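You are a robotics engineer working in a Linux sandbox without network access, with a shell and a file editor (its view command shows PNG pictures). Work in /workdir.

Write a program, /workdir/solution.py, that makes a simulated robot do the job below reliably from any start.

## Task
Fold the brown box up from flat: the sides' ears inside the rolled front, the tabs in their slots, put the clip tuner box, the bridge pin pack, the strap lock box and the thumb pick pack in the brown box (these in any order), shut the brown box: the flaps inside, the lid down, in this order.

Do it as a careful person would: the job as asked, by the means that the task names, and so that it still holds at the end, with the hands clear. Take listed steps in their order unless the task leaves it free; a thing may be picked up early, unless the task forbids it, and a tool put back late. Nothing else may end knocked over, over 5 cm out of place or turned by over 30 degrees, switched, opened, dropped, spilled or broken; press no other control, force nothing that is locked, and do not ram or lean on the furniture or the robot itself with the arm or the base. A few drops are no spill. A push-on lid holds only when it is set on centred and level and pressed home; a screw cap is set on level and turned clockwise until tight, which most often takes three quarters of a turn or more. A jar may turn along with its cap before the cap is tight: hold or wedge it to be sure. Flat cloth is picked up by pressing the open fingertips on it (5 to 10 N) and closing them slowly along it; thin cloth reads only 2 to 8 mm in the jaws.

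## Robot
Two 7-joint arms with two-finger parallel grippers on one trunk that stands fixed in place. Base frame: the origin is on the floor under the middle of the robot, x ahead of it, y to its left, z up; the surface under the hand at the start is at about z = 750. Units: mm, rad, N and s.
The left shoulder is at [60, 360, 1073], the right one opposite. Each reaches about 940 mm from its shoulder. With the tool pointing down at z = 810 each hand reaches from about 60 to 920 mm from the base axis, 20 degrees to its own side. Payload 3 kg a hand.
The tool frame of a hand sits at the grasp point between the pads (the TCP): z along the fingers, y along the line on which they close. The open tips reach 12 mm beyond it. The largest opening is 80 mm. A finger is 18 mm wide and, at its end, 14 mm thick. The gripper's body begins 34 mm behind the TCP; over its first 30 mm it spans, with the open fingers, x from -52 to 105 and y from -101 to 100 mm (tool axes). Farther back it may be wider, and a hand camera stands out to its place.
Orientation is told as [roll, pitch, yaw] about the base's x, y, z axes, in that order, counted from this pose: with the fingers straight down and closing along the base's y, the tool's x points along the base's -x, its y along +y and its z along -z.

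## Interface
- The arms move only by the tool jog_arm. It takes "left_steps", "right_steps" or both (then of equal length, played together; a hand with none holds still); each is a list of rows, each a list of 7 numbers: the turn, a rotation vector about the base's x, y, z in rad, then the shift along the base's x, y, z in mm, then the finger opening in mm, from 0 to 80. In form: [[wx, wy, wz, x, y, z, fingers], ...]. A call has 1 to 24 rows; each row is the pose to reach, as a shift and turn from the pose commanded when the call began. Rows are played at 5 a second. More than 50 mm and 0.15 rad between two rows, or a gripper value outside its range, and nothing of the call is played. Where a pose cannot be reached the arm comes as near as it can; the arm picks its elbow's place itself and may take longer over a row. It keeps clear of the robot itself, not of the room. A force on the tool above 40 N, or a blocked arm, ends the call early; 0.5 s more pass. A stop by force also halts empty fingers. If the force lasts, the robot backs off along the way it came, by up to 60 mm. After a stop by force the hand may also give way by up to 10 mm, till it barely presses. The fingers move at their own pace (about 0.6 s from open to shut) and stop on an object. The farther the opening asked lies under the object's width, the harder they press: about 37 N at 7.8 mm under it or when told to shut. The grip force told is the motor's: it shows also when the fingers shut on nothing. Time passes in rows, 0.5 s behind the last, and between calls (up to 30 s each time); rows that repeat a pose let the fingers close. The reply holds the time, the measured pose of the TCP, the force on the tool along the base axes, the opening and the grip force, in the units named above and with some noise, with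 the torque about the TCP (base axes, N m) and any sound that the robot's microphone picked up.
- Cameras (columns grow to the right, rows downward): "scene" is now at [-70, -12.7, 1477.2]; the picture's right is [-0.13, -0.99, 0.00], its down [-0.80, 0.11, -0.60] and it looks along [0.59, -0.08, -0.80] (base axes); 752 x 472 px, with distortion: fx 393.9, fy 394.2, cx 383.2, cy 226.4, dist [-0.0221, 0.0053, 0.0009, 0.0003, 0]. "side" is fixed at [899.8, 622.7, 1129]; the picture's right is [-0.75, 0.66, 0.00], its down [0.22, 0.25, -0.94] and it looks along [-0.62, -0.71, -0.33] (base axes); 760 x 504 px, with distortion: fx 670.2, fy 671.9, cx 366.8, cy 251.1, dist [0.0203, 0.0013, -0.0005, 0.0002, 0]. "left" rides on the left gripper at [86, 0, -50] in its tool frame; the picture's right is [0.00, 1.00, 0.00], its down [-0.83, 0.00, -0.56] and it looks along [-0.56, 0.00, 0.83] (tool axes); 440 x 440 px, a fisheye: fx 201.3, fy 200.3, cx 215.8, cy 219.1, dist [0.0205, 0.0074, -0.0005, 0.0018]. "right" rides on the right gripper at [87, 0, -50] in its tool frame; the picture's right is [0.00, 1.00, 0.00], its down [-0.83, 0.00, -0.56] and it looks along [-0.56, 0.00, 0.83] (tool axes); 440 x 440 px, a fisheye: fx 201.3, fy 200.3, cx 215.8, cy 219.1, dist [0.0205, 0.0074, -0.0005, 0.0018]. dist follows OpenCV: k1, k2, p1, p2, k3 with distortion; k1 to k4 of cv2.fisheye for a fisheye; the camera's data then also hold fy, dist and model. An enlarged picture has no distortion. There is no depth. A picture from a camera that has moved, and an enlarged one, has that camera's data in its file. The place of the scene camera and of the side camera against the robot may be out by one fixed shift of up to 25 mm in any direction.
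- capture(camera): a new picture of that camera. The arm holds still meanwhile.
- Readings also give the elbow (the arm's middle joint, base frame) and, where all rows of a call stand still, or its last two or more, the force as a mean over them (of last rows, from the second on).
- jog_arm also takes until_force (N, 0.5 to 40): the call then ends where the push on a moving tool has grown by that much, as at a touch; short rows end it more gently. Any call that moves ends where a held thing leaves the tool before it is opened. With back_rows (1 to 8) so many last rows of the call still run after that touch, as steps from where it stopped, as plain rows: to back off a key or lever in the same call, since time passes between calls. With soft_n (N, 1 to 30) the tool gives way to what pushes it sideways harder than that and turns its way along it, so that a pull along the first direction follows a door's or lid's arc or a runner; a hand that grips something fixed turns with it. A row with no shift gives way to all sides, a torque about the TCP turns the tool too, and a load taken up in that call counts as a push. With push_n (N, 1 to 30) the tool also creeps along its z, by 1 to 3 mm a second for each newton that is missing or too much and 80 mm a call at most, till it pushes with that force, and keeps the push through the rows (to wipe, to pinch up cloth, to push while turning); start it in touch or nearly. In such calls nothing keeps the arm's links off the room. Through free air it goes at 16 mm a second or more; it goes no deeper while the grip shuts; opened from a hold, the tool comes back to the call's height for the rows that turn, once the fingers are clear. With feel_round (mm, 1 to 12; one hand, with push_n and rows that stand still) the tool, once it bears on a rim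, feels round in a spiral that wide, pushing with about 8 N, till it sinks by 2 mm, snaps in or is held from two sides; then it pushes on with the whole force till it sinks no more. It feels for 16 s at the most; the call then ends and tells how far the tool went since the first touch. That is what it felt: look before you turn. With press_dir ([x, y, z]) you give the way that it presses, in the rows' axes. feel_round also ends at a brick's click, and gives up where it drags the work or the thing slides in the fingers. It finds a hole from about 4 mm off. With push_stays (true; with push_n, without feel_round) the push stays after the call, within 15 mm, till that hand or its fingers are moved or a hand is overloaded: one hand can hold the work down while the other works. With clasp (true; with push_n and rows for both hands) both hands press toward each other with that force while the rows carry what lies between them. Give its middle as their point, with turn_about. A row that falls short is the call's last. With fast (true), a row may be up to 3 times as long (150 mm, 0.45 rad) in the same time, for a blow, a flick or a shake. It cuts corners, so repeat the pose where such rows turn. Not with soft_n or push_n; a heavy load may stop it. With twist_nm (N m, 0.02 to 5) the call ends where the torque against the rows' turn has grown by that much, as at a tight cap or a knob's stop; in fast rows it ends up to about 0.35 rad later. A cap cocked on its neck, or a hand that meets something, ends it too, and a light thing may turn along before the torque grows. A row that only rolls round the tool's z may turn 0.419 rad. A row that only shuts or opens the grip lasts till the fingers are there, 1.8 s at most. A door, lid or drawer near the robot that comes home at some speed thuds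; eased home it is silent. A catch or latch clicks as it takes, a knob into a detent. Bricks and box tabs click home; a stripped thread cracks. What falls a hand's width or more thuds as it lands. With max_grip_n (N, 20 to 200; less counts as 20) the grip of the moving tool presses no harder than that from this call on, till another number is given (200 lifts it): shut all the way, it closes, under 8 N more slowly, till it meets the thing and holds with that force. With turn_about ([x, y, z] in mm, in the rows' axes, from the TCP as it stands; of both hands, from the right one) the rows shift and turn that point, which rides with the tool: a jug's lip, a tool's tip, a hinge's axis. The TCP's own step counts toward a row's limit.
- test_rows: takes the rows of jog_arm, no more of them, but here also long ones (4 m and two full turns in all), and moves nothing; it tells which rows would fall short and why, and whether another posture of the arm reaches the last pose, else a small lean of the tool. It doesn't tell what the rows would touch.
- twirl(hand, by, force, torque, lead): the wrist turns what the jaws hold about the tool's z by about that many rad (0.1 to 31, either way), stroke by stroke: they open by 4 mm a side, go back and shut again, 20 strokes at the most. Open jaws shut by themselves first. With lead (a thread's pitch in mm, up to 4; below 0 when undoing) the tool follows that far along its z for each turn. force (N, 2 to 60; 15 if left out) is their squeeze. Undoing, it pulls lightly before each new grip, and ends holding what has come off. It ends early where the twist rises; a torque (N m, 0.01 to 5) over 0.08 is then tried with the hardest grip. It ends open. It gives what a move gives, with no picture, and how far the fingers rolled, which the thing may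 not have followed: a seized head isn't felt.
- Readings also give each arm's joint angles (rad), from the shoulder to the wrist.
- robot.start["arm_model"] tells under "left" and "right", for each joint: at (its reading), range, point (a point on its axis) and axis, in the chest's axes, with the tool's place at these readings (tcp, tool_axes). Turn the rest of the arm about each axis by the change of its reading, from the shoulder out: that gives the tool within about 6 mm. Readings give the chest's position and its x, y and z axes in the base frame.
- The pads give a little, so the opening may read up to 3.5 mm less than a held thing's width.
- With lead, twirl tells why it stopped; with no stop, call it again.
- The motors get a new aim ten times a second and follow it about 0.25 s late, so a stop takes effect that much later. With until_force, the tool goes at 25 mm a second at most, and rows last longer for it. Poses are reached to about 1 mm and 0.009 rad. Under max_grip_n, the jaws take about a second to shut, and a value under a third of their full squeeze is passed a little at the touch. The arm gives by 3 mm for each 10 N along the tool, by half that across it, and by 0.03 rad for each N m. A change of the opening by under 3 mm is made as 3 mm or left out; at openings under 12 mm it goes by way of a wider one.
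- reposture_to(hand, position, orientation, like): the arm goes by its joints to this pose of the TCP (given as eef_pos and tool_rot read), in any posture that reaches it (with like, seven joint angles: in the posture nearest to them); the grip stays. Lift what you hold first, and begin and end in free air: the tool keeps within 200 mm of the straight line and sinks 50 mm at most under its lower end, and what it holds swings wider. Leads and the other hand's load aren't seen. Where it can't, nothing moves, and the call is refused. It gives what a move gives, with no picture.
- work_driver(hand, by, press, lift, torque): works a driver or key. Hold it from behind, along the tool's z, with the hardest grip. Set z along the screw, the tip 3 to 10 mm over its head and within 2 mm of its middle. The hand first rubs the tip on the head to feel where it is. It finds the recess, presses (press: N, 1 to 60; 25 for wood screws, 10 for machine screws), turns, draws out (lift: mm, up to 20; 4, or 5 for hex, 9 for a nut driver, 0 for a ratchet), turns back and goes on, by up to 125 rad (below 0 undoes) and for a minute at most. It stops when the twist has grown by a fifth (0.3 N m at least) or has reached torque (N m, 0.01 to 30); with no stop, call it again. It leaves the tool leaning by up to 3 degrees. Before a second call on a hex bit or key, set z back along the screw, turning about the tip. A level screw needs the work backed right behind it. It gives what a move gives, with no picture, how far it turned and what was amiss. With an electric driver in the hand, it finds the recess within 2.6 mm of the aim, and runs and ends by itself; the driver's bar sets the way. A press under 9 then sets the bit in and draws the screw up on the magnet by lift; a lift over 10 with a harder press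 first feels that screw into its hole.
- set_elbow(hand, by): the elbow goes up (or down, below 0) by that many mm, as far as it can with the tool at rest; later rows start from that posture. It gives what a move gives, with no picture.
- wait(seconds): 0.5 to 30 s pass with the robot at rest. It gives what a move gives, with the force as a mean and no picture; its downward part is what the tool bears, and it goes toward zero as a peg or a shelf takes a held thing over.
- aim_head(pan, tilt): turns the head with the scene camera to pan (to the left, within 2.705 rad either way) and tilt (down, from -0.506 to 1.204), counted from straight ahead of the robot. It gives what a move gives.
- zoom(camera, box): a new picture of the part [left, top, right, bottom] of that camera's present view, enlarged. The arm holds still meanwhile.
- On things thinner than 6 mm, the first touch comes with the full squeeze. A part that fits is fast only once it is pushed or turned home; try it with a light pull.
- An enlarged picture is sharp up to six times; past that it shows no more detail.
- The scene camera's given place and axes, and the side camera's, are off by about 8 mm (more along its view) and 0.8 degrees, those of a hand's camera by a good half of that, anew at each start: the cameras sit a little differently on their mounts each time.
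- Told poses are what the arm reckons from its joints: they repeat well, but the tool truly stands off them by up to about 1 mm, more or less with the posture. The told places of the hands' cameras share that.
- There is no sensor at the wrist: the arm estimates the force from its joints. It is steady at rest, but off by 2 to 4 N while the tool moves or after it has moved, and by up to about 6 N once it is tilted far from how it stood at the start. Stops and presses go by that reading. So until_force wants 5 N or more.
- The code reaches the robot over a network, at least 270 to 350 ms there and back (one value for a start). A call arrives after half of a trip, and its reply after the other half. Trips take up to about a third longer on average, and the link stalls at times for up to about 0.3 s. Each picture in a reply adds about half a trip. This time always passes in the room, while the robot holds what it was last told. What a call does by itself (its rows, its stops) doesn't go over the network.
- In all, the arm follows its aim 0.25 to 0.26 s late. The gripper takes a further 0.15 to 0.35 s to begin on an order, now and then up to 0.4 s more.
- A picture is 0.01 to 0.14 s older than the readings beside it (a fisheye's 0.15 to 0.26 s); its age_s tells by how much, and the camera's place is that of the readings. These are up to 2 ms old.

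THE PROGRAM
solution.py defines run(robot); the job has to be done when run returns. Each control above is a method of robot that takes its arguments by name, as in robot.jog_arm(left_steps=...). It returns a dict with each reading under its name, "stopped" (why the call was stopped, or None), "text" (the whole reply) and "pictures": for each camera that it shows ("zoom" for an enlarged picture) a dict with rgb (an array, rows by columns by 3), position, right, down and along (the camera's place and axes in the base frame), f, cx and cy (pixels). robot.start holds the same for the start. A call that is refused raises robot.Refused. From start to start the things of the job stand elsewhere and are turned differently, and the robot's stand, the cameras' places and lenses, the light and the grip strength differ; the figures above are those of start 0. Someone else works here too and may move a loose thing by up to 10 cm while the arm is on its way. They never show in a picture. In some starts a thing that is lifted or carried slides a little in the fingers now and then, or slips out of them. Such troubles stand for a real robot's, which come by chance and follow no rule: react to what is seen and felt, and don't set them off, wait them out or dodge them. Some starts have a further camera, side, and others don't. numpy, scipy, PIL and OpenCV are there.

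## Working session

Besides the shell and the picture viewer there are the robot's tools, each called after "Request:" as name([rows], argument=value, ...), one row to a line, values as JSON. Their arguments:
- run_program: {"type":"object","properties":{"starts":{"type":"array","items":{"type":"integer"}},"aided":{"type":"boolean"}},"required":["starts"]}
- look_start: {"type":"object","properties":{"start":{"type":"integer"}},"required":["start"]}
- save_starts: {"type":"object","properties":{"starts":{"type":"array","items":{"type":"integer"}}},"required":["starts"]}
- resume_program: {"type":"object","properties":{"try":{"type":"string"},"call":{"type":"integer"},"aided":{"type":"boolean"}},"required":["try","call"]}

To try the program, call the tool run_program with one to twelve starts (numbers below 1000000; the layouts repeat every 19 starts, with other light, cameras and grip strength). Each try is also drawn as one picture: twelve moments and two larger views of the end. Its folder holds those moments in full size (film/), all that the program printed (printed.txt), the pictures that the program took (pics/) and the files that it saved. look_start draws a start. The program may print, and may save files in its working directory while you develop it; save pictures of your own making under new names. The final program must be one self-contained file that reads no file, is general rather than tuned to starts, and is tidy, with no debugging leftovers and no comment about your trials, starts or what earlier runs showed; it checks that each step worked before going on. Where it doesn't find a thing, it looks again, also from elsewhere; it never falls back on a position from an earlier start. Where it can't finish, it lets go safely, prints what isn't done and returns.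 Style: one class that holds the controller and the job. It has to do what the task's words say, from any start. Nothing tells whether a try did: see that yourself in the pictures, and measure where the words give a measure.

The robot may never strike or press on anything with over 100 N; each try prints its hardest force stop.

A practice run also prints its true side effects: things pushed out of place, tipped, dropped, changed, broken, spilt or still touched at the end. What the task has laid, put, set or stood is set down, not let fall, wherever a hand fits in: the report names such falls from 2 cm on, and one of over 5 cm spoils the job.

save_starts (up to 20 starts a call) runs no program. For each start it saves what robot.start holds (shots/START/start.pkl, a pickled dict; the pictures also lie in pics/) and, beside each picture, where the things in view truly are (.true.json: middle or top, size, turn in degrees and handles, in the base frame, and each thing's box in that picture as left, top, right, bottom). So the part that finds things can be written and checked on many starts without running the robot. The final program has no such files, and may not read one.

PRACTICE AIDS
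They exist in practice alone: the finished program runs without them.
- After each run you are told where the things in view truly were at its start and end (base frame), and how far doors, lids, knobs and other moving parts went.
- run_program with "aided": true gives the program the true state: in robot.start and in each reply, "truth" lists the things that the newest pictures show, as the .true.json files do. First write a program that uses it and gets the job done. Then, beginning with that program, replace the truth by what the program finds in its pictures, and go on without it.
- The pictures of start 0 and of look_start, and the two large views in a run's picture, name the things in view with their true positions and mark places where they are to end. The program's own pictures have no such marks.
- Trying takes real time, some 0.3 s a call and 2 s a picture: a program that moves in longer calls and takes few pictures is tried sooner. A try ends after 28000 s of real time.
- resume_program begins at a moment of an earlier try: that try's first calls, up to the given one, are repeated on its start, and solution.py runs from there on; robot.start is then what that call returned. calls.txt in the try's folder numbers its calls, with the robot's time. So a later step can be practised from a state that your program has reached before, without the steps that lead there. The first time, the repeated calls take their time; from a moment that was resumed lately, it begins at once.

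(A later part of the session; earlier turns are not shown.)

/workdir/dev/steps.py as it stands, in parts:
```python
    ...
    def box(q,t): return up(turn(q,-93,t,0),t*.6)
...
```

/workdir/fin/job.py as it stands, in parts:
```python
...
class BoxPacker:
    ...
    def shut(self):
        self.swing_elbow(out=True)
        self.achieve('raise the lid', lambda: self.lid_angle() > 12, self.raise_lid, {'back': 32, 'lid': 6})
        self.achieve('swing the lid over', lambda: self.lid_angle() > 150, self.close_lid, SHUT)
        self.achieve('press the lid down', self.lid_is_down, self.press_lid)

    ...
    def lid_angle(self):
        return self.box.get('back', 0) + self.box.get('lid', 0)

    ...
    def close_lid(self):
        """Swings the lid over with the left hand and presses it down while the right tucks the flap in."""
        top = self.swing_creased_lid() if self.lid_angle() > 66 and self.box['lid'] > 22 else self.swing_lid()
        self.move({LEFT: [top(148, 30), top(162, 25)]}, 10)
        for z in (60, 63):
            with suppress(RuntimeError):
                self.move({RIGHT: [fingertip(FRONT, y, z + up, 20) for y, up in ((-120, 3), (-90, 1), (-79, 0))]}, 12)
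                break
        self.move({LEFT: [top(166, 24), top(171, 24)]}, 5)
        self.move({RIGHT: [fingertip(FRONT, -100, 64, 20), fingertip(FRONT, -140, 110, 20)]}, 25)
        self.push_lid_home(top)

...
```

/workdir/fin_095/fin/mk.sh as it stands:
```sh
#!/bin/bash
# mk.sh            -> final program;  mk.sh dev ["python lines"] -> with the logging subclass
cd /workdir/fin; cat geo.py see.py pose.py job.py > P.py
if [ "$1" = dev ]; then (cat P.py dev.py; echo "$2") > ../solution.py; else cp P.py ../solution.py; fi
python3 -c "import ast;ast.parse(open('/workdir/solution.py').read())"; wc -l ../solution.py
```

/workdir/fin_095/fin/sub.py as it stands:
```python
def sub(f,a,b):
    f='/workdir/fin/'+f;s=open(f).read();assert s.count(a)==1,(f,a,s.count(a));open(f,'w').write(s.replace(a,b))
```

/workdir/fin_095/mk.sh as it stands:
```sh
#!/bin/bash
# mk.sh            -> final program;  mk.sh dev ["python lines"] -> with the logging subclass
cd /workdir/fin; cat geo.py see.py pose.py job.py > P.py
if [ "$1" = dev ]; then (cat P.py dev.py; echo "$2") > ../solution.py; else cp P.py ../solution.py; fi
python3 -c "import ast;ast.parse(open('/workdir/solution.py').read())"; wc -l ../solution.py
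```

```bash
cd /workdir/fin; cat > e3.py <<'E'
from sub import sub
sub('job.py',"self.raise_lid, {'back': 32, 'lid': 6})","self.raise_lid, {'back': 30})")
sub('job.py',"self.lid_angle() > 66 and self.box['lid'] > 22 else","self.lid_angle() > 66 else")
E
python3 e3.py; rm e3.py; ./mk.sh dev
```

```text
1696 ../solution.py
```

Request:
run_program(starts=[57,58,60,63,64,67,69,71,75,66,61,68], aided=true)

```text
start 57: the program ran to its end; ended at 861 s after 422 calls; force stops 1, the hardest at 40 N; side effects: none; picture: runs/098_start57/film.png
truly, at the start (base frame, mm): brown box middle [470.0, -182.0, 751.0], turned 3.0 degrees; clip tuner box middle [413.0, -466.0, 759.0], turned -106.0 degrees; brown box inside top [470.0, -181.0, 753.0], turned 3.0 degrees; bridge pin pack middle [383.0, 216.0, 758.0], turned -86.0 degrees; strap lock box middle [568.0, -462.0, 759.0], turned 48.0 degrees; thumb pick pack middle [511.0, 246.0, 758.0], turned -52.0 degrees; brown box right lid wing middle [540.0, 54.0, 751.0], turned to 0.0 degrees (shut 90.0, open 0.0); cross screwdriver middle [645.0, 120.0, 765.0], turned -97.0 degrees; brown box right back ear middle [557.0, -61.0, 751.0], turned to 0.0 degrees (shut 90.0, open 0.0); brown box lid middle [457.0, 46.0, 751.0], turned to 0.0 degrees (shut 90.0, open 0.0); brown box front wall middle [477.0, -299.0, 751.0], turned to -0.0 degrees (shut 90.0, open 0.0); brown box left front ear middle [383.0, -305.0, 751.0], turned to -0.0 degrees (shut 90.0, open 0.0); brown box wall top middle [478.0, -327.0, 751.0], turned to -0.0 degrees (shut 90.0, open 0.0); brown box inner wall middle [480.0, -355.0, 751.0], turned to 0.0 degrees (shut 90.0, open 0.0); brown box back wall middle [463.0, -66.0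, 751.0], turned to -0.0 degrees (shut 90.0, open 0.0); brown box left side middle [376.0, -188.0, 751.0], turned to -0.0 degrees (shut 90.0, open 0.0)
truly, at the end (base frame, mm): brown box middle [457.0, -121.0, 751.0], turned 1.0 degrees; clip tuner box middle [434.0, -154.0, 762.0], turned -178.0 degrees; brown box inside top [457.0, -120.0, 753.0], turned 1.0 degrees; bridge pin pack middle [494.0, -148.0, 761.0], turned -89.0 degrees; strap lock box middle [481.0, -80.0, 762.0], turned 1.0 degrees; thumb pick pack middle [425.0, -86.0, 761.0], turned -86.0 degrees; brown box wall top middle [459.0, -210.0, 802.0], turned to 86.0 degrees (shut 90.0, open 0.0); brown box right front ear middle [499.0, -209.0, 777.0], turned to 89.6 degrees (shut 90.0, open 0.0); brown box front wall middle [459.0, -213.0, 777.0], turned to 89.4 degrees (shut 90.0, open 0.0); brown box inner wall middle [459.0, -206.0, 777.0], turned to 93.1 degrees (shut 90.0, open 0.0); brown box lid flap middle [459.0, -202.0, 776.0], turned to 85.9 degrees (shut 90.0, open 0.0); brown box left front ear middle [419.0, -211.0, 777.0], turned to 89.6 degrees (shut 90.0, open 0.0); brown box lid middle [457.0, -115.0, 799.0], turned to 93.9 degrees (shut 90.0, open 0.0); brown box right side middle [526.0, -120.0, 777.0], turned to 89.6 degrees (shut 90.0, open 0.0); brown box right lid wing middle [521.0, -116.0, 779.0], turned to 89.9 degrees (shut 90.0, open 0.0); guitar pick middle [669.0, 336.0, 752.0], turned -60.0 degrees
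truly, parts that move: brown box right lid wing turns from 90 (shut) to 0 (open) degrees: 0 at the start, -0.1 to 170.3 on the way, 89.9 at the end; brown box right back ear turns from 90 (shut) to 0 (open) degrees: 0 at the start, -33.8 to 91 on the way, 90.2 at the end; brown box lid turns from 90 (shut) to 0 (open) degrees: 0 at the start, -1.7 to 93.9 on the way, 93.9 at the end; brown box front wall turns from 90 (shut) to 0 (open) degrees: -0 at the start, -0.4 to 90.4 on the way, 89.4 at the end; brown box left front ear turns from 90 (shut) to 0 (open) degrees: -0 at the start, -57.2 to 154.3 on the way, 89.6 at the end; brown box wall top turns from 90 (shut) to 0 (open) degrees: -0 at the start, -0.1 to 97.4 on the way, 86 at the end; brown box inner wall turns from 90 (shut) to 0 (open) degrees: 0 at the start, 0 to 105.1 on the way, 93.1 at the end; brown box back wall turns from 90 (shut) to 0 (open) degrees: -0 at the start, -0 to 90.6 on the way, 87.8 at the end
Trouble while trying to pack the strap lock box: the strap lock box slipped out
Trouble while trying to pack the strap lock box: stopped in row 2 (right hand): the force on the tool passed its limit at 40 N (the readings are from after the stop); the commanded pose is now the measured one

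start 58: the program ran to its end; ended at 759 s after 363 calls; force stops 1, the hardest at 40 N; side effects: none; picture: runs/098_start58/film.png
truly, at the start (base frame, mm): brown box middle [479.0, -80.0, 751.0], turned -3.0 degrees; clip tuner box middle [502.0, -350.0, 759.0], turned -58.0 degrees; brown box inside top [479.0, -78.0, 753.0], turned -3.0 degrees; bridge pin pack middle [468.0, 353.0, 758.0], turned -96.0 degrees; strap lock box middle [630.0, -351.0, 759.0], turned -79.0 degrees; thumb pick pack middle [622.0, 331.0, 758.0], turned -98.0 degrees; brown box right front ear middle [567.0, -202.0, 751.0], turned to -0.0 degrees (shut 90.0, open 0.0); brown box inner wall middle [470.0, -253.0, 751.0], turned to 0.0 degrees (shut 90.0, open 0.0); brown box wall top middle [472.0, -225.0, 751.0], turned to -0.0 degrees (shut 90.0, open 0.0); cross screwdriver middle [695.0, 220.0, 765.0], turned -97.0 degrees; brown box front wall middle [473.0, -197.0, 751.0], turned to -0.0 degrees (shut 90.0, open 0.0); largest hex key middle [777.0, 230.0, 765.0], turned to -0.0 degrees (shut 0.0, open 180.0); brown box right lid wing middle [575.0, 147.0, 751.0], turned to 0.0 degrees (shut 90.0, open 0.0); second hex key middle [783.0, 236.0, 765.0], turned to -0.0 degrees (shut 0.0, open 180.0); third hex key middle [787.0, 241.0, 765.0], turned to -0.0 degrees (shut 0.0, open 180.0); brown box lid flap middle [496.0, 255.0, 751.0], turned to 0.0 degrees (shut 90.0, open 0.0)
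truly, at the end (base frame, mm): brown box middle [465.0, -90.0, 751.0], turned 0.0 degrees; clip tuner box middle [439.0, -117.0, 762.0], turned 179.0 degrees; brown box inside top [465.0, -88.0, 753.0], turned 0.0 degrees; bridge pin pack middle [499.0, -115.0, 761.0], turned -91.0 degrees; strap lock box middle [489.0, -45.0, 762.0], turned 179.0 degrees; thumb pick pack middle [430.0, -51.0, 761.0], turned -90.0 degrees; brown box wall top middle [464.0, -179.0, 802.0], turned to 87.9 degrees (shut 90.0, open 0.0); brown box right front ear middle [504.0, -179.0, 777.0], turned to 89.6 degrees (shut 90.0, open 0.0); brown box front wall middle [464.0, -182.0, 777.0], turned to 89.4 degrees (shut 90.0, open 0.0); brown box inner wall middle [464.0, -175.0, 777.0], turned to 91.3 degrees (shut 90.0, open 0.0); brown box lid flap middle [464.0, -171.0, 775.0], turned to 86.5 degrees (shut 90.0, open 0.0); brown box left front ear middle [424.0, -178.0, 777.0], turned to 89.6 degrees (shut 90.0, open 0.0); brown box lid middle [465.0, -84.0, 799.0], turned to 93.4 degrees (shut 90.0, open 0.0); brown box right side middle [534.0, -91.0, 777.0], turned to 89.7 degrees (shut 90.0, open 0.0); brown box right lid wing middle [529.0, -87.0, 779.0], turned to 89.8 degrees (shut 90.0, open 0.0); brown box left lid wing middle [402.0, -86.0, 779.0], turned to 95.8 degrees (shut 90.0, open 0.0)
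truly, parts that move: brown box right front ear turns from 90 (shut) to 0 (open) degrees: -0 at the start, -29.7 to 90.6 on the way, 89.6 at the end; brown box inner wall turns from 90 (shut) to 0 (open) degrees: 0 at the start, 0 to 122 on the way, 91.3 at the end; brown box wall top turns from 90 (shut) to 0 (open) degrees: -0 at the start, -0 to 89.5 on the way, 87.9 at the end; brown box front wall turns from 90 (shut) to 0 (open) degrees: -0 at the start, -0.1 to 90.6 on the way, 89.4 at the end; largest hex key turns from 0 (shut) to 180 (open) degrees: -0 at the start, -0 to -0 on the way, -0 at the end; brown box right lid wing turns from 90 (shut) to 0 (open) degrees: 0 at the start, -0.1 to 170.3 on the way, 89.8 at the end; second hex key turns from 0 (shut) to 180 (open) degrees: -0 at the start, -0 to -0 on the way, -0 at the end; third hex key turns from 0 (shut) to 180 (open) degrees: -0 at the start, -0 to -0 on the way, -0 at the end
Trouble while trying to roll the front in: stopped in row 10 (right hand): the force on the tool passed its limit at 40 N (the readings are from after the stop); the commanded pose is now the measured one

start 60: the program ran to its end; ended at 769 s after 391 calls; force stops 0; side effects: none; picture: runs/098_start60/film.png
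truly, at the start (base frame, mm): brown box middle [463.0, -100.0, 751.0], turned 7.0 degrees; clip tuner box middle [407.0, -337.0, 759.0], turned 97.0 degrees; brown box inside top [463.0, -98.0, 753.0], turned 7.0 degrees; bridge pin pack middle [366.0, 343.0, 758.0], turned -100.0 degrees; strap lock box middle [547.0, -382.0, 759.0], turned -87.0 degrees; thumb pick pack middle [468.0, 337.0, 758.0], turned -64.0 degrees; brown box right lid wing middle [520.0, 140.0, 751.0], turned to 0.0 degrees (shut 90.0, open 0.0); cross screwdriver middle [645.0, 220.0, 765.0], turned -97.0 degrees; brown box lid middle [437.0, 127.0, 751.0], turned to 0.0 degrees (shut 90.0, open 0.0); brown box lid flap middle [424.0, 233.0, 751.0], turned to 0.0 degrees (shut 90.0, open 0.0); brown box right back ear middle [543.0, 26.0, 751.0], turned to 0.0 degrees (shut 90.0, open 0.0); brown box wall top middle [480.0, -244.0, 751.0], turned to -0.0 degrees (shut 90.0, open 0.0); brown box inner wall middle [483.0, -272.0, 751.0], turned to 0.0 degrees (shut 90.0, open 0.0); brown box right front ear middle [570.0, -206.0, 751.0], turned to -0.0 degrees (shut 90.0, open 0.0); brown box front wall middle [476.0, -216.0, 751.0], turned to -0.0 degrees (shut 90.0, open 0.0); brown box back wall middle [450.0, 16.0, 751.0], turned to -0.0 degrees (shut 90.0, open 0.0)
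truly, at the end (base frame, mm): brown box middle [459.0, -112.0, 751.0], turned 0.0 degrees; clip tuner box middle [435.0, -143.0, 762.0], turned -1.0 degrees; brown box inside top [459.0, -110.0, 753.0], turned 0.0 degrees; bridge pin pack middle [493.0, -138.0, 761.0], turned -88.0 degrees; strap lock box middle [484.0, -70.0, 762.0], turned -180.0 degrees; thumb pick pack middle [428.0, -74.0, 761.0], turned -90.0 degrees; brown box wall top middle [459.0, -200.0, 802.0], turned to 84.1 degrees (shut 90.0, open 0.0); brown box right front ear middle [499.0, -200.0, 777.0], turned to 89.6 degrees (shut 90.0, open 0.0); brown box front wall middle [459.0, -203.0, 777.0], turned to 89.5 degrees (shut 90.0, open 0.0); brown box inner wall middle [459.0, -196.0, 777.0], turned to 95.1 degrees (shut 90.0, open 0.0); brown box lid flap middle [459.0, -192.0, 777.0], turned to 86.1 degrees (shut 90.0, open 0.0); brown box left front ear middle [419.0, -200.0, 777.0], turned to 89.6 degrees (shut 90.0, open 0.0); cross screwdriver middle [645.0, 220.0, 765.0], turned -97.0 degrees; brown box lid middle [459.0, -104.0, 800.0], turned to 93.7 degrees (shut 90.0, open 0.0); brown box right side middle [529.0, -112.0, 777.0], turned to 89.4 degrees (shut 90.0, open 0.0); brown box right lid wing middle [524.0, -108.0, 780.0], turned to 89.6 degrees (shut 90.0, open 0.0)
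truly, parts that move: brown box right lid wing turns from 90 (shut) to 0 (open) degrees: 0 at the start, -0.1 to 166.4 on the way, 89.6 at the end; brown box lid turns from 90 (shut) to 0 (open) degrees: 0 at the start, -3.3 to 93.7 on the way, 93.7 at the end; brown box lid flap turns from 90 (shut) to 0 (open) degrees: 0 at the start, -0.1 to 110.8 on the way, 86.1 at the end; brown box right back ear turns from 90 (shut) to 0 (open) degrees: 0 at the start, -54.2 to 91.7 on the way, 89.4 at the end; brown box wall top turns from 90 (shut) to 0 (open) degrees: -0 at the start, -0 to 97 on the way, 84.1 at the end; brown box inner wall turns from 90 (shut) to 0 (open) degrees: 0 at the start, 0 to 109.6 on the way, 95.1 at the end; brown box right front ear turns from 90 (shut) to 0 (open) degrees: -0 at the start, -54.3 to 89.9 on the way, 89.6 at the end; brown box front wall turns from 90 (shut) to 0 (open) degrees: -0 at the start, -0.1 to 90.4 on the way, 89.5 at the end
Trouble while trying to pack the clip tuner box: the clip tuner box has moved
Trouble while trying to pack the clip tuner box: the clip tuner box has moved

start 63: the program ran to its end; ended at 703 s after 330 calls; force stops 0; side effects: none; picture: runs/098_start63/film.png
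truly, at the start (base frame, mm): brown box middle [448.0, -22.0, 751.0], turned 26.0 degrees; clip tuner box middle [370.0, -266.0, 759.0], turned -83.0 degrees; brown box inside top [447.0, -20.0, 753.0], turned 26.0 degrees; bridge pin pack middle [451.0, 413.0, 758.0], turned -79.0 degrees; strap lock box middle [536.0, -333.0, 759.0], turned -94.0 degrees; thumb pick pack middle [565.0, 379.0, 758.0], turned 85.0 degrees; brown box inner wall middle [523.0, -178.0, 751.0], turned to 0.0 degrees (shut 90.0, open 0.0); brown box wall top middle [511.0, -153.0, 751.0], turned to -0.0 degrees (shut 90.0, open 0.0); brown box front wall middle [499.0, -127.0, 751.0], turned to -0.0 degrees (shut 90.0, open 0.0); brown box left front ear middle [414.0, -168.0, 751.0], turned to -0.0 degrees (shut 90.0, open 0.0); brown box right front ear middle [584.0, -87.0, 751.0], turned to -0.0 degrees (shut 90.0, open 0.0); brown box left side middle [363.0, -63.0, 751.0], turned to -0.0 degrees (shut 90.0, open 0.0); brown box right lid wing middle [423.0, 223.0, 751.0], turned to 0.0 degrees (shut 90.0, open 0.0); cross screwdriver middle [645.0, 270.0, 765.0], turned -97.0 degrees; brown box right side middle [533.0, 19.0, 751.0], turned to -0.0 degrees (shut 90.0, open 0.0); marker pen middle [635.0, -10.0, 759.0], turned -99.0 degrees
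truly, at the end (base frame, mm): brown box middle [461.0, -44.0, 751.0], turned 1.0 degrees; clip tuner box middle [436.0, -76.0, 762.0], turned -180.0 degrees; brown box inside top [461.0, -42.0, 753.0], turned 1.0 degrees; bridge pin pack middle [499.0, -70.0, 761.0], turned -89.0 degrees; strap lock box middle [483.0, -2.0, 762.0], turned -179.0 degrees; thumb pick pack middle [429.0, -7.0, 761.0], turned 91.0 degrees; brown box wall top middle [462.0, -132.0, 802.0], turned to 83.0 degrees (shut 90.0, open 0.0); brown box right front ear middle [502.0, -132.0, 777.0], turned to 89.6 degrees (shut 90.0, open 0.0); brown box front wall middle [462.0, -136.0, 777.0], turned to 89.5 degrees (shut 90.0, open 0.0); brown box inner wall middle [462.0, -129.0, 778.0], turned to 96.1 degrees (shut 90.0, open 0.0); brown box lid flap middle [462.0, -125.0, 774.0], turned to 86.9 degrees (shut 90.0, open 0.0); brown box left front ear middle [422.0, -133.0, 777.0], turned to 89.6 degrees (shut 90.0, open 0.0); cross screwdriver middle [645.0, 270.0, 765.0], turned -97.0 degrees; brown box lid middle [461.0, -38.0, 798.0], turned to 93.1 degrees (shut 90.0, open 0.0); brown box right side middle [530.0, -43.0, 777.0], turned to 89.6 degrees (shut 90.0, open 0.0); brown box right lid wing middle [524.0, -40.0, 779.0], turned to 93.1 degrees (shut 90.0, open 0.0)
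truly, parts that move: brown box inner wall turns from 90 (shut) to 0 (open) degrees: 0 at the start, 0 to 106.7 on the way, 96.1 at the end; brown box wall top turns from 90 (shut) to 0 (open) degrees: -0 at the start, -0 to 96.5 on the way, 83 at the end; brown box front wall turns from 90 (shut) to 0 (open) degrees: -0 at the start, -0 to 90.5 on the way, 89.5 at the end; brown box left front ear turns from 90 (shut) to 0 (open) degrees: -0 at the start, -55.7 to 154 on the way, 89.6 at the end; brown box right front ear turns from 90 (shut) to 0 (open) degrees: -0 at the start, -58.6 to 90 on the way, 89.6 at the end; brown box left side turns from 90 (shut) to 0 (open) degrees: -0 at the start, -0.3 to 154.4 on the way, 89.6 at the end; brown box right lid wing turns from 90 (shut) to 0 (open) degrees: 0 at the start, 0 to 172 on the way, 93.1 at the end; brown box right side turns from 90 (shut) to 0 (open) degrees: -0 at the start, -0.1 to 155.2 on the way, 89.6 at the end

start 64: the program ran to its end; ended at 808 s after 360 calls; force stops 0; side effects: none; picture: runs/098_start64/film.png
truly, at the start (base frame, mm): brown box middle [380.0, -32.0, 751.0], turned 13.0 degrees; clip tuner box middle [329.0, -283.0, 759.0], turned -60.0 degrees; brown box inside top [380.0, -30.0, 753.0], turned 13.0 degrees; bridge pin pack middle [331.0, 388.0, 758.0], turned 23.0 degrees; strap lock box middle [520.0, -325.0, 759.0], turned -98.0 degrees; thumb pick pack middle [502.0, 308.0, 758.0], turned -118.0 degrees; cross screwdriver middle [595.0, 270.0, 765.0], turned -97.0 degrees; largest hex key middle [677.0, 280.0, 765.0], turned to -0.0 degrees (shut 0.0, open 180.0); second hex key middle [683.0, 286.0, 765.0], turned to -0.0 degrees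 (shut 0.0, open 180.0); brown box right lid wing middle [410.0, 213.0, 751.0], turned to 0.0 degrees (shut 90.0, open 0.0); third hex key middle [687.0, 291.0, 765.0], turned to -0.0 degrees (shut 0.0, open 180.0); folding hex key set middle [685.0, 280.0, 761.0], turned -78.0 degrees; smallest hex key middle [691.0, 297.0, 765.0], turned to -0.0 degrees (shut 0.0, open 180.0); brown box right back ear middle [446.0, 103.0, 751.0], turned to 0.0 degrees (shut 90.0, open 0.0); felt polishing block middle [680.0, 120.0, 763.0], turned -18.0 degrees; rusty stripped screw middle [609.0, 419.0, 753.0], turned 39.0 degrees
truly, at the end (base frame, mm): brown box middle [436.0, -41.0, 751.0], turned -1.0 degrees; clip tuner box middle [413.0, -72.0, 762.0], turned 178.0 degrees; brown box inside top [436.0, -39.0, 753.0], turned -1.0 degrees; bridge pin pack middle [469.0, -69.0, 761.0], turned 90.0 degrees; strap lock box middle [463.0, -8.0, 762.0], turned 179.0 degrees; thumb pick pack middle [400.0, -12.0, 761.0], turned -91.0 degrees; brown box wall top middle [435.0, -129.0, 802.0], turned to 88.0 degrees (shut 90.0, open 0.0); brown box right front ear middle [475.0, -130.0, 777.0], turned to 89.6 degrees (shut 90.0, open 0.0); brown box front wall middle [435.0, -133.0, 777.0], turned to 89.4 degrees (shut 90.0, open 0.0); brown box inner wall middle [435.0, -126.0, 777.0], turned to 91.2 degrees (shut 90.0, open 0.0); brown box lid flap middle [435.0, -121.0, 775.0], turned to 86.1 degrees (shut 90.0, open 0.0); brown box left front ear middle [395.0, -129.0, 777.0], turned to 89.6 degrees (shut 90.0, open 0.0); cross screwdriver middle [595.0, 270.0, 765.0], turned -97.0 degrees; rusty stripped screw middle [609.0, 419.0, 753.0], turned 39.0 degrees; brown box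 lid middle [436.0, -34.0, 798.0], turned to 93.8 degrees (shut 90.0, open 0.0); brown box right side middle [505.0, -42.0, 777.0], turned to 89.6 degrees (shut 90.0, open 0.0)
truly, parts that move: largest hex key turns from 0 (shut) to 180 (open) degrees: -0 at the start, -0 to -0 on the way, -0 at the end; second hex key turns from 0 (shut) to 180 (open) degrees: -0 at the start, -0 to -0 on the way, -0 at the end; brown box right lid wing turns from 90 (shut) to 0 (open) degrees: 0 at the start, -0.1 to 167 on the way, 90.5 at the end; third hex key turns from 0 (shut) to 180 (open) degrees: -0 at the start, -0 to -0 on the way, -0 at the end; smallest hex key turns from 0 (shut) to 180 (open) degrees: -0 at the start, -0 to -0 on the way, -0 at the end; brown box right back ear turns from 90 (shut) to 0 (open) degrees: 0 at the start, -55.6 to 90.9 on the way, 89.7 at the end; brown box wall top turns from 90 (shut) to 0 (open) degrees: -0 at the start, -0 to 98 on the way, 88 at the end; brown box inner wall turns from 90 (shut) to 0 (open) degrees: 0 at the start, 0 to 105 on the way, 91.2 at the end

start 67: the program ran to its end; ended at 202 s after 96 calls; force stops 0; side effects: none; picture: runs/098_start67/film.png
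truly, at the start (base frame, mm): brown box middle [371.0, -71.0, 751.0], turned 18.0 degrees; clip tuner box middle [270.0, -312.0, 759.0], turned -87.0 degrees; brown box inside top [370.0, -70.0, 753.0], turned 18.0 degrees; bridge pin pack middle [370.0, 397.0, 758.0], turned -150.0 degrees; strap lock box middle [412.0, -322.0, 759.0], turned -11.0 degrees; thumb pick pack middle [420.0, 295.0, 758.0], turned -64.0 degrees; brown box right front ear middle [497.0, -154.0, 751.0], turned to -0.0 degrees (shut 90.0, open 0.0); brown box inner wall middle [424.0, -236.0, 751.0], turned to 0.0 degrees (shut 90.0, open 0.0); brown box wall top middle [416.0, -209.0, 751.0], turned to -0.0 degrees (shut 90.0, open 0.0); microfibre cloth middle [637.0, -252.0, 753.0], its own corners [[502.0, -140.0, 753.0], [523.0, -378.0, 754.0], [764.0, -359.0, 753.0], [743.0, -121.0, 753.0]], 100% lying open; brown box front wall middle [407.0, -182.0, 751.0], turned to -0.0 degrees (shut 90.0, open 0.0); brown box right side middle [461.0, -42.0, 751.0], turned to -0.0 degrees (shut 90.0, open 0.0); marker pen middle [535.0, -10.0, 759.0], turned -99.0 degrees; cross screwdriver middle [545.0, 270.0, 765.0], turned -97.0 degrees; felt polishing block middle [630.0, 120.0, 763.0], turned -18.0 degrees; largest hex key middle [627.0, 280.0, 765.0], turned to -0.0 degrees (shut 0.0, open 180.0)
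truly, at the end (base frame, mm): brown box middle [360.0, -35.0, 751.0], turned 17.0 degrees; clip tuner box middle [270.0, -312.0, 759.0], turned -87.0 degrees; brown box inside top [360.0, -33.0, 753.0], turned 17.0 degrees; bridge pin pack middle [370.0, 397.0, 758.0], turned -150.0 degrees; strap lock box middle [412.0, -341.0, 759.0], turned 0.0 degrees; thumb pick pack middle [426.0, 369.0, 758.0], turned -89.0 degrees; brown box inner wall middle [412.0, -200.0, 752.0], turned to -0.0 degrees (shut 90.0, open 0.0); brown box wall top middle [404.0, -173.0, 752.0], turned to -0.0 degrees (shut 90.0, open 0.0); brown box front wall middle [395.0, -146.0, 752.0], turned to 0.0 degrees (shut 90.0, open 0.0); brown box left front ear middle [306.0, -175.0, 752.0], turned to 0.0 degrees (shut 90.0, open 0.0); brown box right front ear middle [485.0, -119.0, 752.0], turned to 0.0 degrees (shut 90.0, open 0.0); brown box right lid wing middle [371.0, 211.0, 752.0], turned to 0.0 degrees (shut 90.0, open 0.0); cross screwdriver middle [545.0, 270.0, 765.0], turned -97.0 degrees; brown box lid flap middle [260.0, 285.0, 752.0], turned to 0.0 degrees (shut 90.0, open 0.0); brown box lid middle [292.0, 183.0, 751.0], turned to -0.0 degrees (shut 90.0, open 0.0); brown box left side middle [271.0, -63.0, 751.0], turned to 0.0 degrees (shut 90.0, open 0.0)
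truly, parts that move: brown box right front ear turns from 90 (shut) to 0 (open) degrees: -0 at the start, -0 to -0 on the way, 0 at the end; brown box inner wall turns from 90 (shut) to 0 (open) degrees: 0 at the start, 0 to 0 on the way, -0 at the end; brown box wall top turns from 90 (shut) to 0 (open) degrees: -0 at the start, -0 to -0 on the way, -0 at the end; brown box front wall turns from 90 (shut) to 0 (open) degrees: -0 at the start, -0 to -0 on the way, 0 at the end; brown box right side turns from 90 (shut) to 0 (open) degrees: -0 at the start, -0 to -0 on the way, -0 at the end; largest hex key turns from 0 (shut) to 180 (open) degrees: -0 at the start, -0 to -0 on the way, -0 at the end; brown box right lid wing turns from 90 (shut) to 0 (open) degrees: 0 at the start, 0 to 0 on the way, 0 at the end; brown box left front ear turns from 90 (shut) to 0 (open) degrees: -0 at the start, -0 to -0 on the way, 0 at the end
Trouble while trying to bring the blank to the bench's edge: out of reach
Trouble while trying to bring the blank to the bench's edge: out of reach
Trouble while trying to bring the blank to the bench's edge: out of reach
Trouble while trying to bring the blank to the bench's edge: out of reach
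Trouble while trying to bring the blank to the bench's edge: out of reach
Not done: folding the box up, packing the goods, shutting the box (could not bring the blank to the bench's edge).

start 69: the program ran to its end; ended at 120 s after 55 calls; force stops 0; side effects: none; picture: runs/098_start69/film.png
truly, at the start (base frame, mm): brown box middle [420.0, -62.0, 751.0], turned 22.0 degrees; clip tuner box middle [366.0, -329.0, 759.0], turned -98.0 degrees; brown box inside top [419.0, -61.0, 753.0], turned 22.0 degrees; bridge pin pack middle [402.0, 389.0, 758.0], turned -78.0 degrees; strap lock box middle [443.0, -328.0, 759.0], turned -145.0 degrees; thumb pick pack middle [488.0, 381.0, 758.0], turned 160.0 degrees; microfibre cloth middle [687.0, -252.0, 753.0], its own corners [[552.0, -140.0, 753.0], [573.0, -378.0, 754.0], [814.0, -359.0, 753.0], [793.0, -121.0, 753.0]], 100% lying open; brown box inner wall middle [485.0, -223.0, 751.0], turned to 0.0 degrees (shut 90.0, open 0.0); largest hex key middle [677.0, 280.0, 765.0], turned to -0.0 degrees (shut 0.0, open 180.0); second hex key middle [683.0, 286.0, 765.0], turned to -0.0 degrees (shut 0.0, open 180.0); third hex key middle [687.0, 291.0, 765.0], turned to -0.0 degrees (shut 0.0, open 180.0); smallest hex key middle [691.0, 297.0, 765.0], turned to -0.0 degrees (shut 0.0, open 180.0); brown box right front ear middle [551.0, -136.0, 751.0], turned to -0.0 degrees (shut 90.0, open 0.0); brown box wall top middle [474.0, -197.0, 751.0], turned to -0.0 degrees (shut 90.0, open 0.0); folding hex key set middle [685.0, 280.0, 761.0], turned -78.0 degrees; cross screwdriver middle [595.0, 270.0, 765.0], turned -97.0 degrees
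truly, at the end (base frame, mm): brown box middle [358.0, -77.0, 752.0], turned 1.0 degrees; clip tuner box middle [504.0, -329.0, 759.0], turned -85.0 degrees; brown box inside top [358.0, -75.0, 753.0], turned 1.0 degrees; bridge pin pack middle [402.0, 389.0, 758.0], turned -78.0 degrees; strap lock box middle [443.0, -332.0, 759.0], turned 180.0 degrees; thumb pick pack middle [488.0, 381.0, 758.0], turned 160.0 degrees; brown box left lid wing middle [271.0, 154.0, 752.0], turned to -0.6 degrees (shut 90.0, open 0.0); brown box lid middle [355.0, 152.0, 752.0], turned to -0.3 degrees (shut 90.0, open 0.0); brown box left back ear middle [263.0, 39.0, 752.0], turned to 0.0 degrees (shut 90.0, open 0.0); brown box lid flap middle [354.0, 258.0, 752.0], turned to 0.1 degrees (shut 90.0, open 0.0); brown box back wall middle [357.0, 40.0, 752.0], turned to 0.3 degrees (shut 90.0, open 0.0); brown box right side middle [452.0, -75.0, 752.0], turned to -0.1 degrees (shut 90.0, open 0.0); marker pen middle [585.0, -10.0, 759.0], turned -99.0 degrees; brown box right lid wing middle [439.0, 156.0, 752.0], turned to 0.0 degrees (shut 90.0, open 0.0); brown box right back ear middle [450.0, 41.0, 752.0], turned to 0.0 degrees (shut 90.0, open 0.0); brown box right front ear middle [453.0, -193.0, 752.0], turned to 0.1 degrees (shut 90.0, open 0.0)
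truly, parts that move: brown box inner wall turns from 90 (shut) to 0 (open) degrees: 0 at the start, 0 to 0 on the way, 0 at the end; largest hex key turns from 0 (shut) to 180 (open) degrees: -0 at the start, -0 to -0 on the way, -0 at the end; second hex key turns from 0 (shut) to 180 (open) degrees: -0 at the start, -0 to -0 on the way, -0 at the end; third hex key turns from 0 (shut) to 180 (open) degrees: -0 at the start, -0 to -0 on the way, -0 at the end; smallest hex key turns from 0 (shut) to 180 (open) degrees: -0 at the start, -0 to -0 on the way, -0 at the end; brown box right front ear turns from 90 (shut) to 0 (open) degrees: -0 at the start, -0 to 0.1 on the way, 0.1 at the end; brown box wall top turns from 90 (shut) to 0 (open) degrees: -0 at the start, -0 to -0 on the way, -0 at the end; brown box right lid wing turns from 90 (shut) to 0 (open) degrees: 0 at the start, 0 to 0 on the way, 0 at the end
Trouble while trying to bring the blank to the bench's edge: the left hand does not come free
Not done: folding the box up, packing the goods, shutting the box (the left hand does not come free).

start 71: the program ran to its end; ended at 810 s after 373 calls; force stops 0; side effects: none; picture: runs/098_start71/film.png
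truly, at the start (base frame, mm): brown box middle [407.0, -157.0, 751.0], turned 22.0 degrees; clip tuner box middle [381.0, -415.0, 759.0], turned -102.0 degrees; brown box inside top [407.0, -155.0, 753.0], turned 22.0 degrees; bridge pin pack middle [408.0, 244.0, 758.0], turned -83.0 degrees; strap lock box middle [508.0, -412.0, 759.0], turned -11.0 degrees; thumb pick pack middle [488.0, 210.0, 758.0], turned -82.0 degrees; brown box right back ear middle [451.0, -14.0, 751.0], turned to 0.0 degrees (shut 90.0, open 0.0); brown box right lid wing middle [398.0, 90.0, 751.0], turned to 0.0 degrees (shut 90.0, open 0.0); brown box inner wall middle [473.0, -317.0, 751.0], turned to 0.0 degrees (shut 90.0, open 0.0); cross screwdriver middle [595.0, 170.0, 765.0], turned -97.0 degrees; brown box back wall middle [363.0, -49.0, 751.0], turned to -0.0 degrees (shut 90.0, open 0.0); brown box lid middle [321.0, 55.0, 751.0], turned to -0.0 degrees (shut 90.0, open 0.0); brown box wall top middle [462.0, -291.0, 751.0], turned to -0.0 degrees (shut 90.0, open 0.0); brown box right side middle [495.0, -121.0, 751.0], turned to -0.0 degrees (shut 90.0, open 0.0); marker pen middle [585.0, -110.0, 759.0], turned -99.0 degrees; felt polishing block middle [680.0, 20.0, 763.0], turned -18.0 degrees
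truly, at the end (base frame, mm): brown box middle [438.0, -92.0, 751.0], turned 0.0 degrees; clip tuner box middle [417.0, -125.0, 762.0], turned 180.0 degrees; brown box inside top [438.0, -91.0, 753.0], turned 0.0 degrees; bridge pin pack middle [474.0, -121.0, 761.0], turned -90.0 degrees; strap lock box middle [463.0, -53.0, 762.0], turned 0.0 degrees; thumb pick pack middle [405.0, -58.0, 761.0], turned -91.0 degrees; brown box wall top middle [438.0, -181.0, 802.0], turned to 77.3 degrees (shut 90.0, open 0.0); brown box right front ear middle [478.0, -181.0, 777.0], turned to 89.6 degrees (shut 90.0, open 0.0); brown box front wall middle [438.0, -184.0, 777.0], turned to 89.6 degrees (shut 90.0, open 0.0); brown box inner wall middle [438.0, -177.0, 778.0], turned to 101.7 degrees (shut 90.0, open 0.0); brown box lid flap middle [438.0, -173.0, 775.0], turned to 86.5 degrees (shut 90.0, open 0.0); brown box left front ear middle [398.0, -181.0, 777.0], turned to 89.6 degrees (shut 90.0, open 0.0); brown box lid middle [438.0, -86.0, 798.0], turned to 93.5 degrees (shut 90.0, open 0.0); cross screwdriver middle [595.0, 170.0, 765.0], turned -97.0 degrees; brown box right side middle [508.0, -93.0, 777.0], turned to 89.7 degrees (shut 90.0, open 0.0); brown box right lid wing middle [502.0, -89.0, 779.0], turned to 92.5 degrees (shut 90.0, open 0.0)
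truly, parts that move: brown box right back ear turns from 90 (shut) to 0 (open) degrees: 0 at the start, -56.3 to 91.1 on the way, 90.2 at the end; brown box right lid wing turns from 90 (shut) to 0 (open) degrees: 0 at the start, 0 to 171 on the way, 92.5 at the end; brown box inner wall turns from 90 (shut) to 0 (open) degrees: 0 at the start, 0 to 121.8 on the way, 101.7 at the end; brown box back wall turns from 90 (shut) to 0 (open) degrees: -0 at the start, -3.4 to 90.5 on the way, 88.5 at the end; brown box lid turns from 90 (shut) to 0 (open) degrees: -0 at the start, -0.1 to 93.5 on the way, 93.5 at the end; brown box wall top turns from 90 (shut) to 0 (open) degrees: -0 at the start, -0 to 81.6 on the way, 77.3 at the end; brown box right side turns from 90 (shut) to 0 (open) degrees: -0 at the start, -0 to 155.4 on the way, 89.7 at the end; brown box left front ear turns from 90 (shut) to 0 (open) degrees: -0 at the start, -52.5 to 154.2 on the way, 89.6 at the end
Trouble while trying to fold the far wing: out of reach

start 75: the program ran to its end; ended at 814 s after 389 calls; force stops 0; side effects: none; picture: runs/098_start75/film.png
truly, at the start (base frame, mm): brown box middle [390.0, -227.0, 751.0], turned -6.0 degrees; clip tuner box middle [344.0, -484.0, 759.0], turned -90.0 degrees; brown box inside top [391.0, -225.0, 753.0], turned -6.0 degrees; bridge pin pack middle [355.0, 253.0, 758.0], turned -90.0 degrees; strap lock box middle [512.0, -483.0, 759.0], turned -106.0 degrees; thumb pick pack middle [509.0, 228.0, 758.0], turned -118.0 degrees; brown box right lid wing middle [497.0, -4.0, 751.0], turned to 0.0 degrees (shut 90.0, open 0.0); brown box wall top middle [376.0, -371.0, 751.0], turned to -0.0 degrees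 (shut 90.0, open 0.0); brown box front wall middle [379.0, -343.0, 751.0], turned to -0.0 degrees (shut 90.0, open 0.0); brown box inner wall middle [373.0, -399.0, 751.0], turned to 0.0 degrees (shut 90.0, open 0.0); brown box lid middle [413.0, 1.0, 751.0], turned to 0.0 degrees (shut 90.0, open 0.0); brown box lid flap middle [423.0, 107.0, 751.0], turned to 0.0 degrees (shut 90.0, open 0.0); brown box left front ear middle [285.0, -334.0, 751.0], turned to -0.0 degrees (shut 90.0, open 0.0); brown box right front ear middle [472.0, -353.0, 751.0], turned to -0.0 degrees (shut 90.0, open 0.0); cross screwdriver middle [595.0, 120.0, 765.0], turned -97.0 degrees; brown box left lid wing middle [329.0, 12.0, 751.0], turned to 0.0 degrees (shut 90.0, open 0.0)
truly, at the end (base frame, mm): brown box middle [438.0, -94.0, 751.0], turned 0.0 degrees; clip tuner box middle [415.0, -125.0, 762.0], turned -180.0 degrees; brown box inside top [438.0, -92.0, 753.0], turned 0.0 degrees; bridge pin pack middle [474.0, -119.0, 761.0], turned -90.0 degrees; strap lock box middle [464.0, -49.0, 762.0], turned 179.0 degrees; thumb pick pack middle [406.0, -55.0, 761.0], turned -91.0 degrees; brown box wall top middle [439.0, -182.0, 802.0], turned to 88.1 degrees (shut 90.0, open 0.0); brown box right front ear middle [478.0, -182.0, 777.0], turned to 89.6 degrees (shut 90.0, open 0.0); brown box front wall middle [439.0, -186.0, 777.0], turned to 89.4 degrees (shut 90.0, open 0.0); brown box inner wall middle [439.0, -179.0, 777.0], turned to 91.1 degrees (shut 90.0, open 0.0); brown box lid flap middle [439.0, -174.0, 775.0], turned to 86.2 degrees (shut 90.0, open 0.0); brown box left front ear middle [399.0, -182.0, 777.0], turned to 89.6 degrees (shut 90.0, open 0.0); rusty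 stripped screw middle [609.0, 269.0, 753.0], turned 39.0 degrees; guitar pick middle [618.0, 336.0, 752.0], turned -60.0 degrees; brown box lid middle [438.0, -87.0, 799.0], turned to 93.7 degrees (shut 90.0, open 0.0); marker pen middle [585.0, -160.0, 759.0], turned -97.0 degrees
truly, parts that move: brown box right lid wing turns from 90 (shut) to 0 (open) degrees: 0 at the start, -0.1 to 167.7 on the way, 89.7 at the end; brown box wall top turns from 90 (shut) to 0 (open) degrees: -0 at the start, -0 to 97.6 on the way, 88.1 at the end; brown box front wall turns from 90 (shut) to 0 (open) degrees: -0 at the start, -0.1 to 90.4 on the way, 89.4 at the end; brown box inner wall turns from 90 (shut) to 0 (open) degrees: 0 at the start, -0.1 to 105.4 on the way, 91.1 at the end; brown box lid turns from 90 (shut) to 0 (open) degrees: 0 at the start, -1.7 to 93.7 on the way, 93.7 at the end; brown box lid flap turns from 90 (shut) to 0 (open) degrees: 0 at the start, 0 to 117.8 on the way, 86.2 at the end; brown box left front ear turns from 90 (shut) to 0 (open) degrees: -0 at the start, -58.1 to 153 on the way, 89.6 at the end; brown box right front ear turns from 90 (shut) to 0 (open) degrees: -0 at the start, -57 to 89.9 on the way, 89.6 at the end
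Trouble while trying to fold the far wing: out of reach

start 66: the program ran to its end; ended at 430 s after 213 calls; force stops 0; side effects: none; picture: runs/098_start66/film.png
truly, at the start (base frame, mm): brown box middle [602.0, -53.0, 751.0], turned -11.0 degrees; clip tuner box middle [561.0, -379.0, 759.0], turned -51.0 degrees; brown box inside top [602.0, -51.0, 753.0], turned -11.0 degrees; bridge pin pack middle [575.0, 362.0, 758.0], turned -77.0 degrees; strap lock box middle [705.0, -387.0, 759.0], turned 65.0 degrees; thumb pick pack middle [694.0, 354.0, 758.0], turned -164.0 degrees; brown box left lid wing middle [562.0, 190.0, 751.0], turned to 0.0 degrees (shut 90.0, open 0.0); brown box lid middle [644.0, 171.0, 751.0], turned to 0.0 degrees (shut 90.0, open 0.0); brown box lid flap middle [664.0, 276.0, 751.0], turned to 0.0 degrees (shut 90.0, open 0.0); brown box left back ear middle [531.0, 79.0, 751.0], turned to 0.0 degrees (shut 90.0, open 0.0); brown box back wall middle [624.0, 62.0, 751.0], turned to -0.0 degrees (shut 90.0, open 0.0); brown box right lid wing middle [728.0, 159.0, 751.0], turned to 0.0 degrees (shut 90.0, open 0.0); brown box inner wall middle [570.0, -223.0, 751.0], turned to 0.0 degrees (shut 90.0, open 0.0); brown box wall top middle [575.0, -196.0, 751.0], turned to -0.0 degrees (shut 90.0, open 0.0); brown box right back ear middle [716.0, 44.0, 751.0], turned to 0.0 degrees (shut 90.0, open 0.0); brown box front wall middle [580.0, -168.0, 751.0], turned to -0.0 degrees (shut 90.0, open 0.0)
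truly, at the end (base frame, mm): brown box middle [585.0, -58.0, 752.0], turned 9.0 degrees; clip tuner box middle [561.0, -379.0, 759.0], turned -51.0 degrees; brown box inside top [585.0, -57.0, 753.0], turned 9.0 degrees; bridge pin pack middle [575.0, 362.0, 758.0], turned -77.0 degrees; strap lock box middle [705.0, -387.0, 759.0], turned 65.0 degrees; thumb pick pack middle [694.0, 354.0, 758.0], turned -164.0 degrees; brown box inner wall middle [612.0, -229.0, 752.0], turned to 0.0 degrees (shut 90.0, open 0.0); brown box wall top middle [607.0, -202.0, 751.0], turned to 0.0 degrees (shut 90.0, open 0.0); brown box right front ear middle [688.0, -161.0, 770.0], turned to 0.0 degrees (shut 90.0, open 0.0); brown box front wall middle [603.0, -174.0, 752.0], turned to 0.1 degrees (shut 90.0, open 0.0); brown box left front ear middle [514.0, -188.0, 766.0], turned to 0.0 degrees (shut 90.0, open 0.0); brown box lid flap middle [534.0, 273.0, 752.0], turned to 0.0 degrees (shut 90.0, open 0.0); brown box right lid wing middle [631.0, 183.0, 759.0], turned to 21.7 degrees (shut 90.0, open 0.0); brown box lid middle [550.0, 167.0, 751.0], turned to 0.5 degrees (shut 90.0, open 0.0); rusty stripped screw middle [809.0, 369.0, 753.0], turned 39.0 degrees; cross screwdriver middle [795.0, 220.0, 765.0], turned -97.0 degrees
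truly, parts that move: brown box left lid wing turns from 90 (shut) to 0 (open) degrees: 0 at the start, 0 to 0 on the way, 0 at the end; brown box lid turns from 90 (shut) to 0 (open) degrees: 0 at the start, -0.1 to 8.9 on the way, 0.5 at the end; brown box lid flap turns from 90 (shut) to 0 (open) degrees: 0 at the start, 0 to 0 on the way, 0 at the end; brown box left back ear turns from 90 (shut) to 0 (open) degrees: 0 at the start, 0 to 2 on the way, 1.1 at the end; brown box back wall turns from 90 (shut) to 0 (open) degrees: -0 at the start, -3.4 to 14.4 on the way, -0.6 at the end; brown box right lid wing turns from 90 (shut) to 0 (open) degrees: 0 at the start, 0 to 57.4 on the way, 21.7 at the end; brown box inner wall turns from 90 (shut) to 0 (open) degrees: 0 at the start, 0 to 0 on the way, 0 at the end; brown box wall top turns from 90 (shut) to 0 (open) degrees: -0 at the start, -0 to -0 on the way, 0 at the end
Trouble while trying to fold the near wing: out of reach
Trouble while trying to fold the near wing: out of reach
Trouble while trying to fold the near wing: out of reach
Trouble while trying to fold the near wing and far wing: could not fold the near wing
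Trouble while trying to fold the near wing: out of reach
Trouble while trying to fold the near wing: out of reach
Trouble while trying to fold the near wing: out of reach
Trouble while trying to fold the near wing and far wing: could not fold the near wing
Trouble while trying to fold the near wing: out of reach
Trouble while trying to fold the near wing: out of reach
Trouble while trying to fold the near wing: out of reach
Trouble while trying to fold the near wing and far wing: could not fold the near wing
Not done: folding the box up, packing the goods, shutting the box (could not fold the near wing and far wing).

start 61: the program ran to its end; ended at 815 s after 399 calls; force stops 1, the hardest at 40 N; side effects: none; picture: runs/098_start61/film.png
truly, at the start (base frame, mm): brown box middle [405.0, -122.0, 751.0], turned -8.0 degrees; clip tuner box middle [350.0, -391.0, 759.0], turned -67.0 degrees; brown box inside top [405.0, -121.0, 753.0], turned -8.0 degrees; bridge pin pack middle [314.0, 287.0, 758.0], turned -81.0 degrees; strap lock box middle [472.0, -397.0, 759.0], turned -11.0 degrees; thumb pick pack middle [420.0, 306.0, 758.0], turned -63.0 degrees; cross screwdriver middle [595.0, 170.0, 765.0], turned -97.0 degrees; brown box right lid wing middle [519.0, 96.0, 751.0], turned to 0.0 degrees (shut 90.0, open 0.0); largest hex key middle [677.0, 180.0, 765.0], turned to -0.0 degrees (shut 0.0, open 180.0); brown box lid middle [435.0, 104.0, 751.0], turned to 0.0 degrees (shut 90.0, open 0.0); second hex key middle [683.0, 186.0, 765.0], turned to -0.0 degrees (shut 0.0, open 180.0); third hex key middle [687.0, 191.0, 765.0], turned to -0.0 degrees (shut 0.0, open 180.0); folding hex key set middle [685.0, 180.0,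 761.0], turned -78.0 degrees; smallest hex key middle [691.0, 197.0, 765.0], turned to -0.0 degrees (shut 0.0, open 180.0); felt polishing block middle [680.0, 20.0, 763.0], turned -18.0 degrees; brown box right back ear middle [513.0, -19.0, 751.0], turned to 0.0 degrees (shut 90.0, open 0.0)
truly, at the end (base frame, mm): brown box middle [438.0, -88.0, 751.0], turned 0.0 degrees; clip tuner box middle [413.0, -120.0, 762.0], turned 180.0 degrees; brown box inside top [438.0, -87.0, 753.0], turned 0.0 degrees; bridge pin pack middle [474.0, -114.0, 761.0], turned -91.0 degrees; strap lock box middle [463.0, -46.0, 762.0], turned 0.0 degrees; thumb pick pack middle [406.0, -51.0, 761.0], turned -90.0 degrees; brown box wall top middle [438.0, -177.0, 802.0], turned to 87.7 degrees (shut 90.0, open 0.0); brown box right front ear middle [478.0, -177.0, 777.0], turned to 89.6 degrees (shut 90.0, open 0.0); brown box front wall middle [438.0, -180.0, 777.0], turned to 89.4 degrees (shut 90.0, open 0.0); brown box inner wall middle [438.0, -173.0, 777.0], turned to 91.5 degrees (shut 90.0, open 0.0); brown box lid flap middle [438.0, -169.0, 777.0], turned to 86.0 degrees (shut 90.0, open 0.0); brown box left front ear middle [398.0, -177.0, 777.0], turned to 89.6 degrees (shut 90.0, open 0.0); brown box lid middle [438.0, -81.0, 799.0], turned to 93.7 degrees (shut 90.0, open 0.0); cross screwdriver middle [595.0, 170.0, 765.0], turned -97.0 degrees; brown box right side middle [507.0, -88.0, 777.0], turned to 89.9 degrees (shut 90.0, open 0.0); brown box right lid wing middle [502.0, -84.0, 780.0], turned to 89.9 degrees (shut 90.0, open 0.0)
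truly, parts that move: brown box right lid wing turns from 90 (shut) to 0 (open) degrees: 0 at the start, -0.1 to 170.1 on the way, 89.9 at the end; largest hex key turns from 0 (shut) to 180 (open) degrees: -0 at the start, -0 to -0 on the way, -0 at the end; brown box lid turns from 90 (shut) to 0 (open) degrees: 0 at the start, -2.2 to 93.7 on the way, 93.7 at the end; second hex key turns from 0 (shut) to 180 (open) degrees: -0 at the start, -0 to -0 on the way, -0 at the end; third hex key turns from 0 (shut) to 180 (open) degrees: -0 at the start, -0 to -0 on the way, -0 at the end; smallest hex key turns from 0 (shut) to 180 (open) degrees: -0 at the start, -0 to -0 on the way, -0 at the end; brown box right back ear turns from 90 (shut) to 0 (open) degrees: 0 at the start, -56 to 90.9 on the way, 89.5 at the end; brown box front wall turns from 90 (shut) to 0 (open) degrees: -0 at the start, -0.1 to 90.5 on the way, 89.4 at the end
Trouble while trying to fold the far side: stopped in row 4 (right hand): the force on the tool passed its limit at 40 N (the readings are from after the stop); the commanded pose is now the measured one
Trouble while trying to fold the near wing: out of reach

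start 68: the program ran to its end; ended at 864 s after 434 calls; force stops 1, the hardest at 40 N; side effects: none; picture: runs/098_start68/film.png
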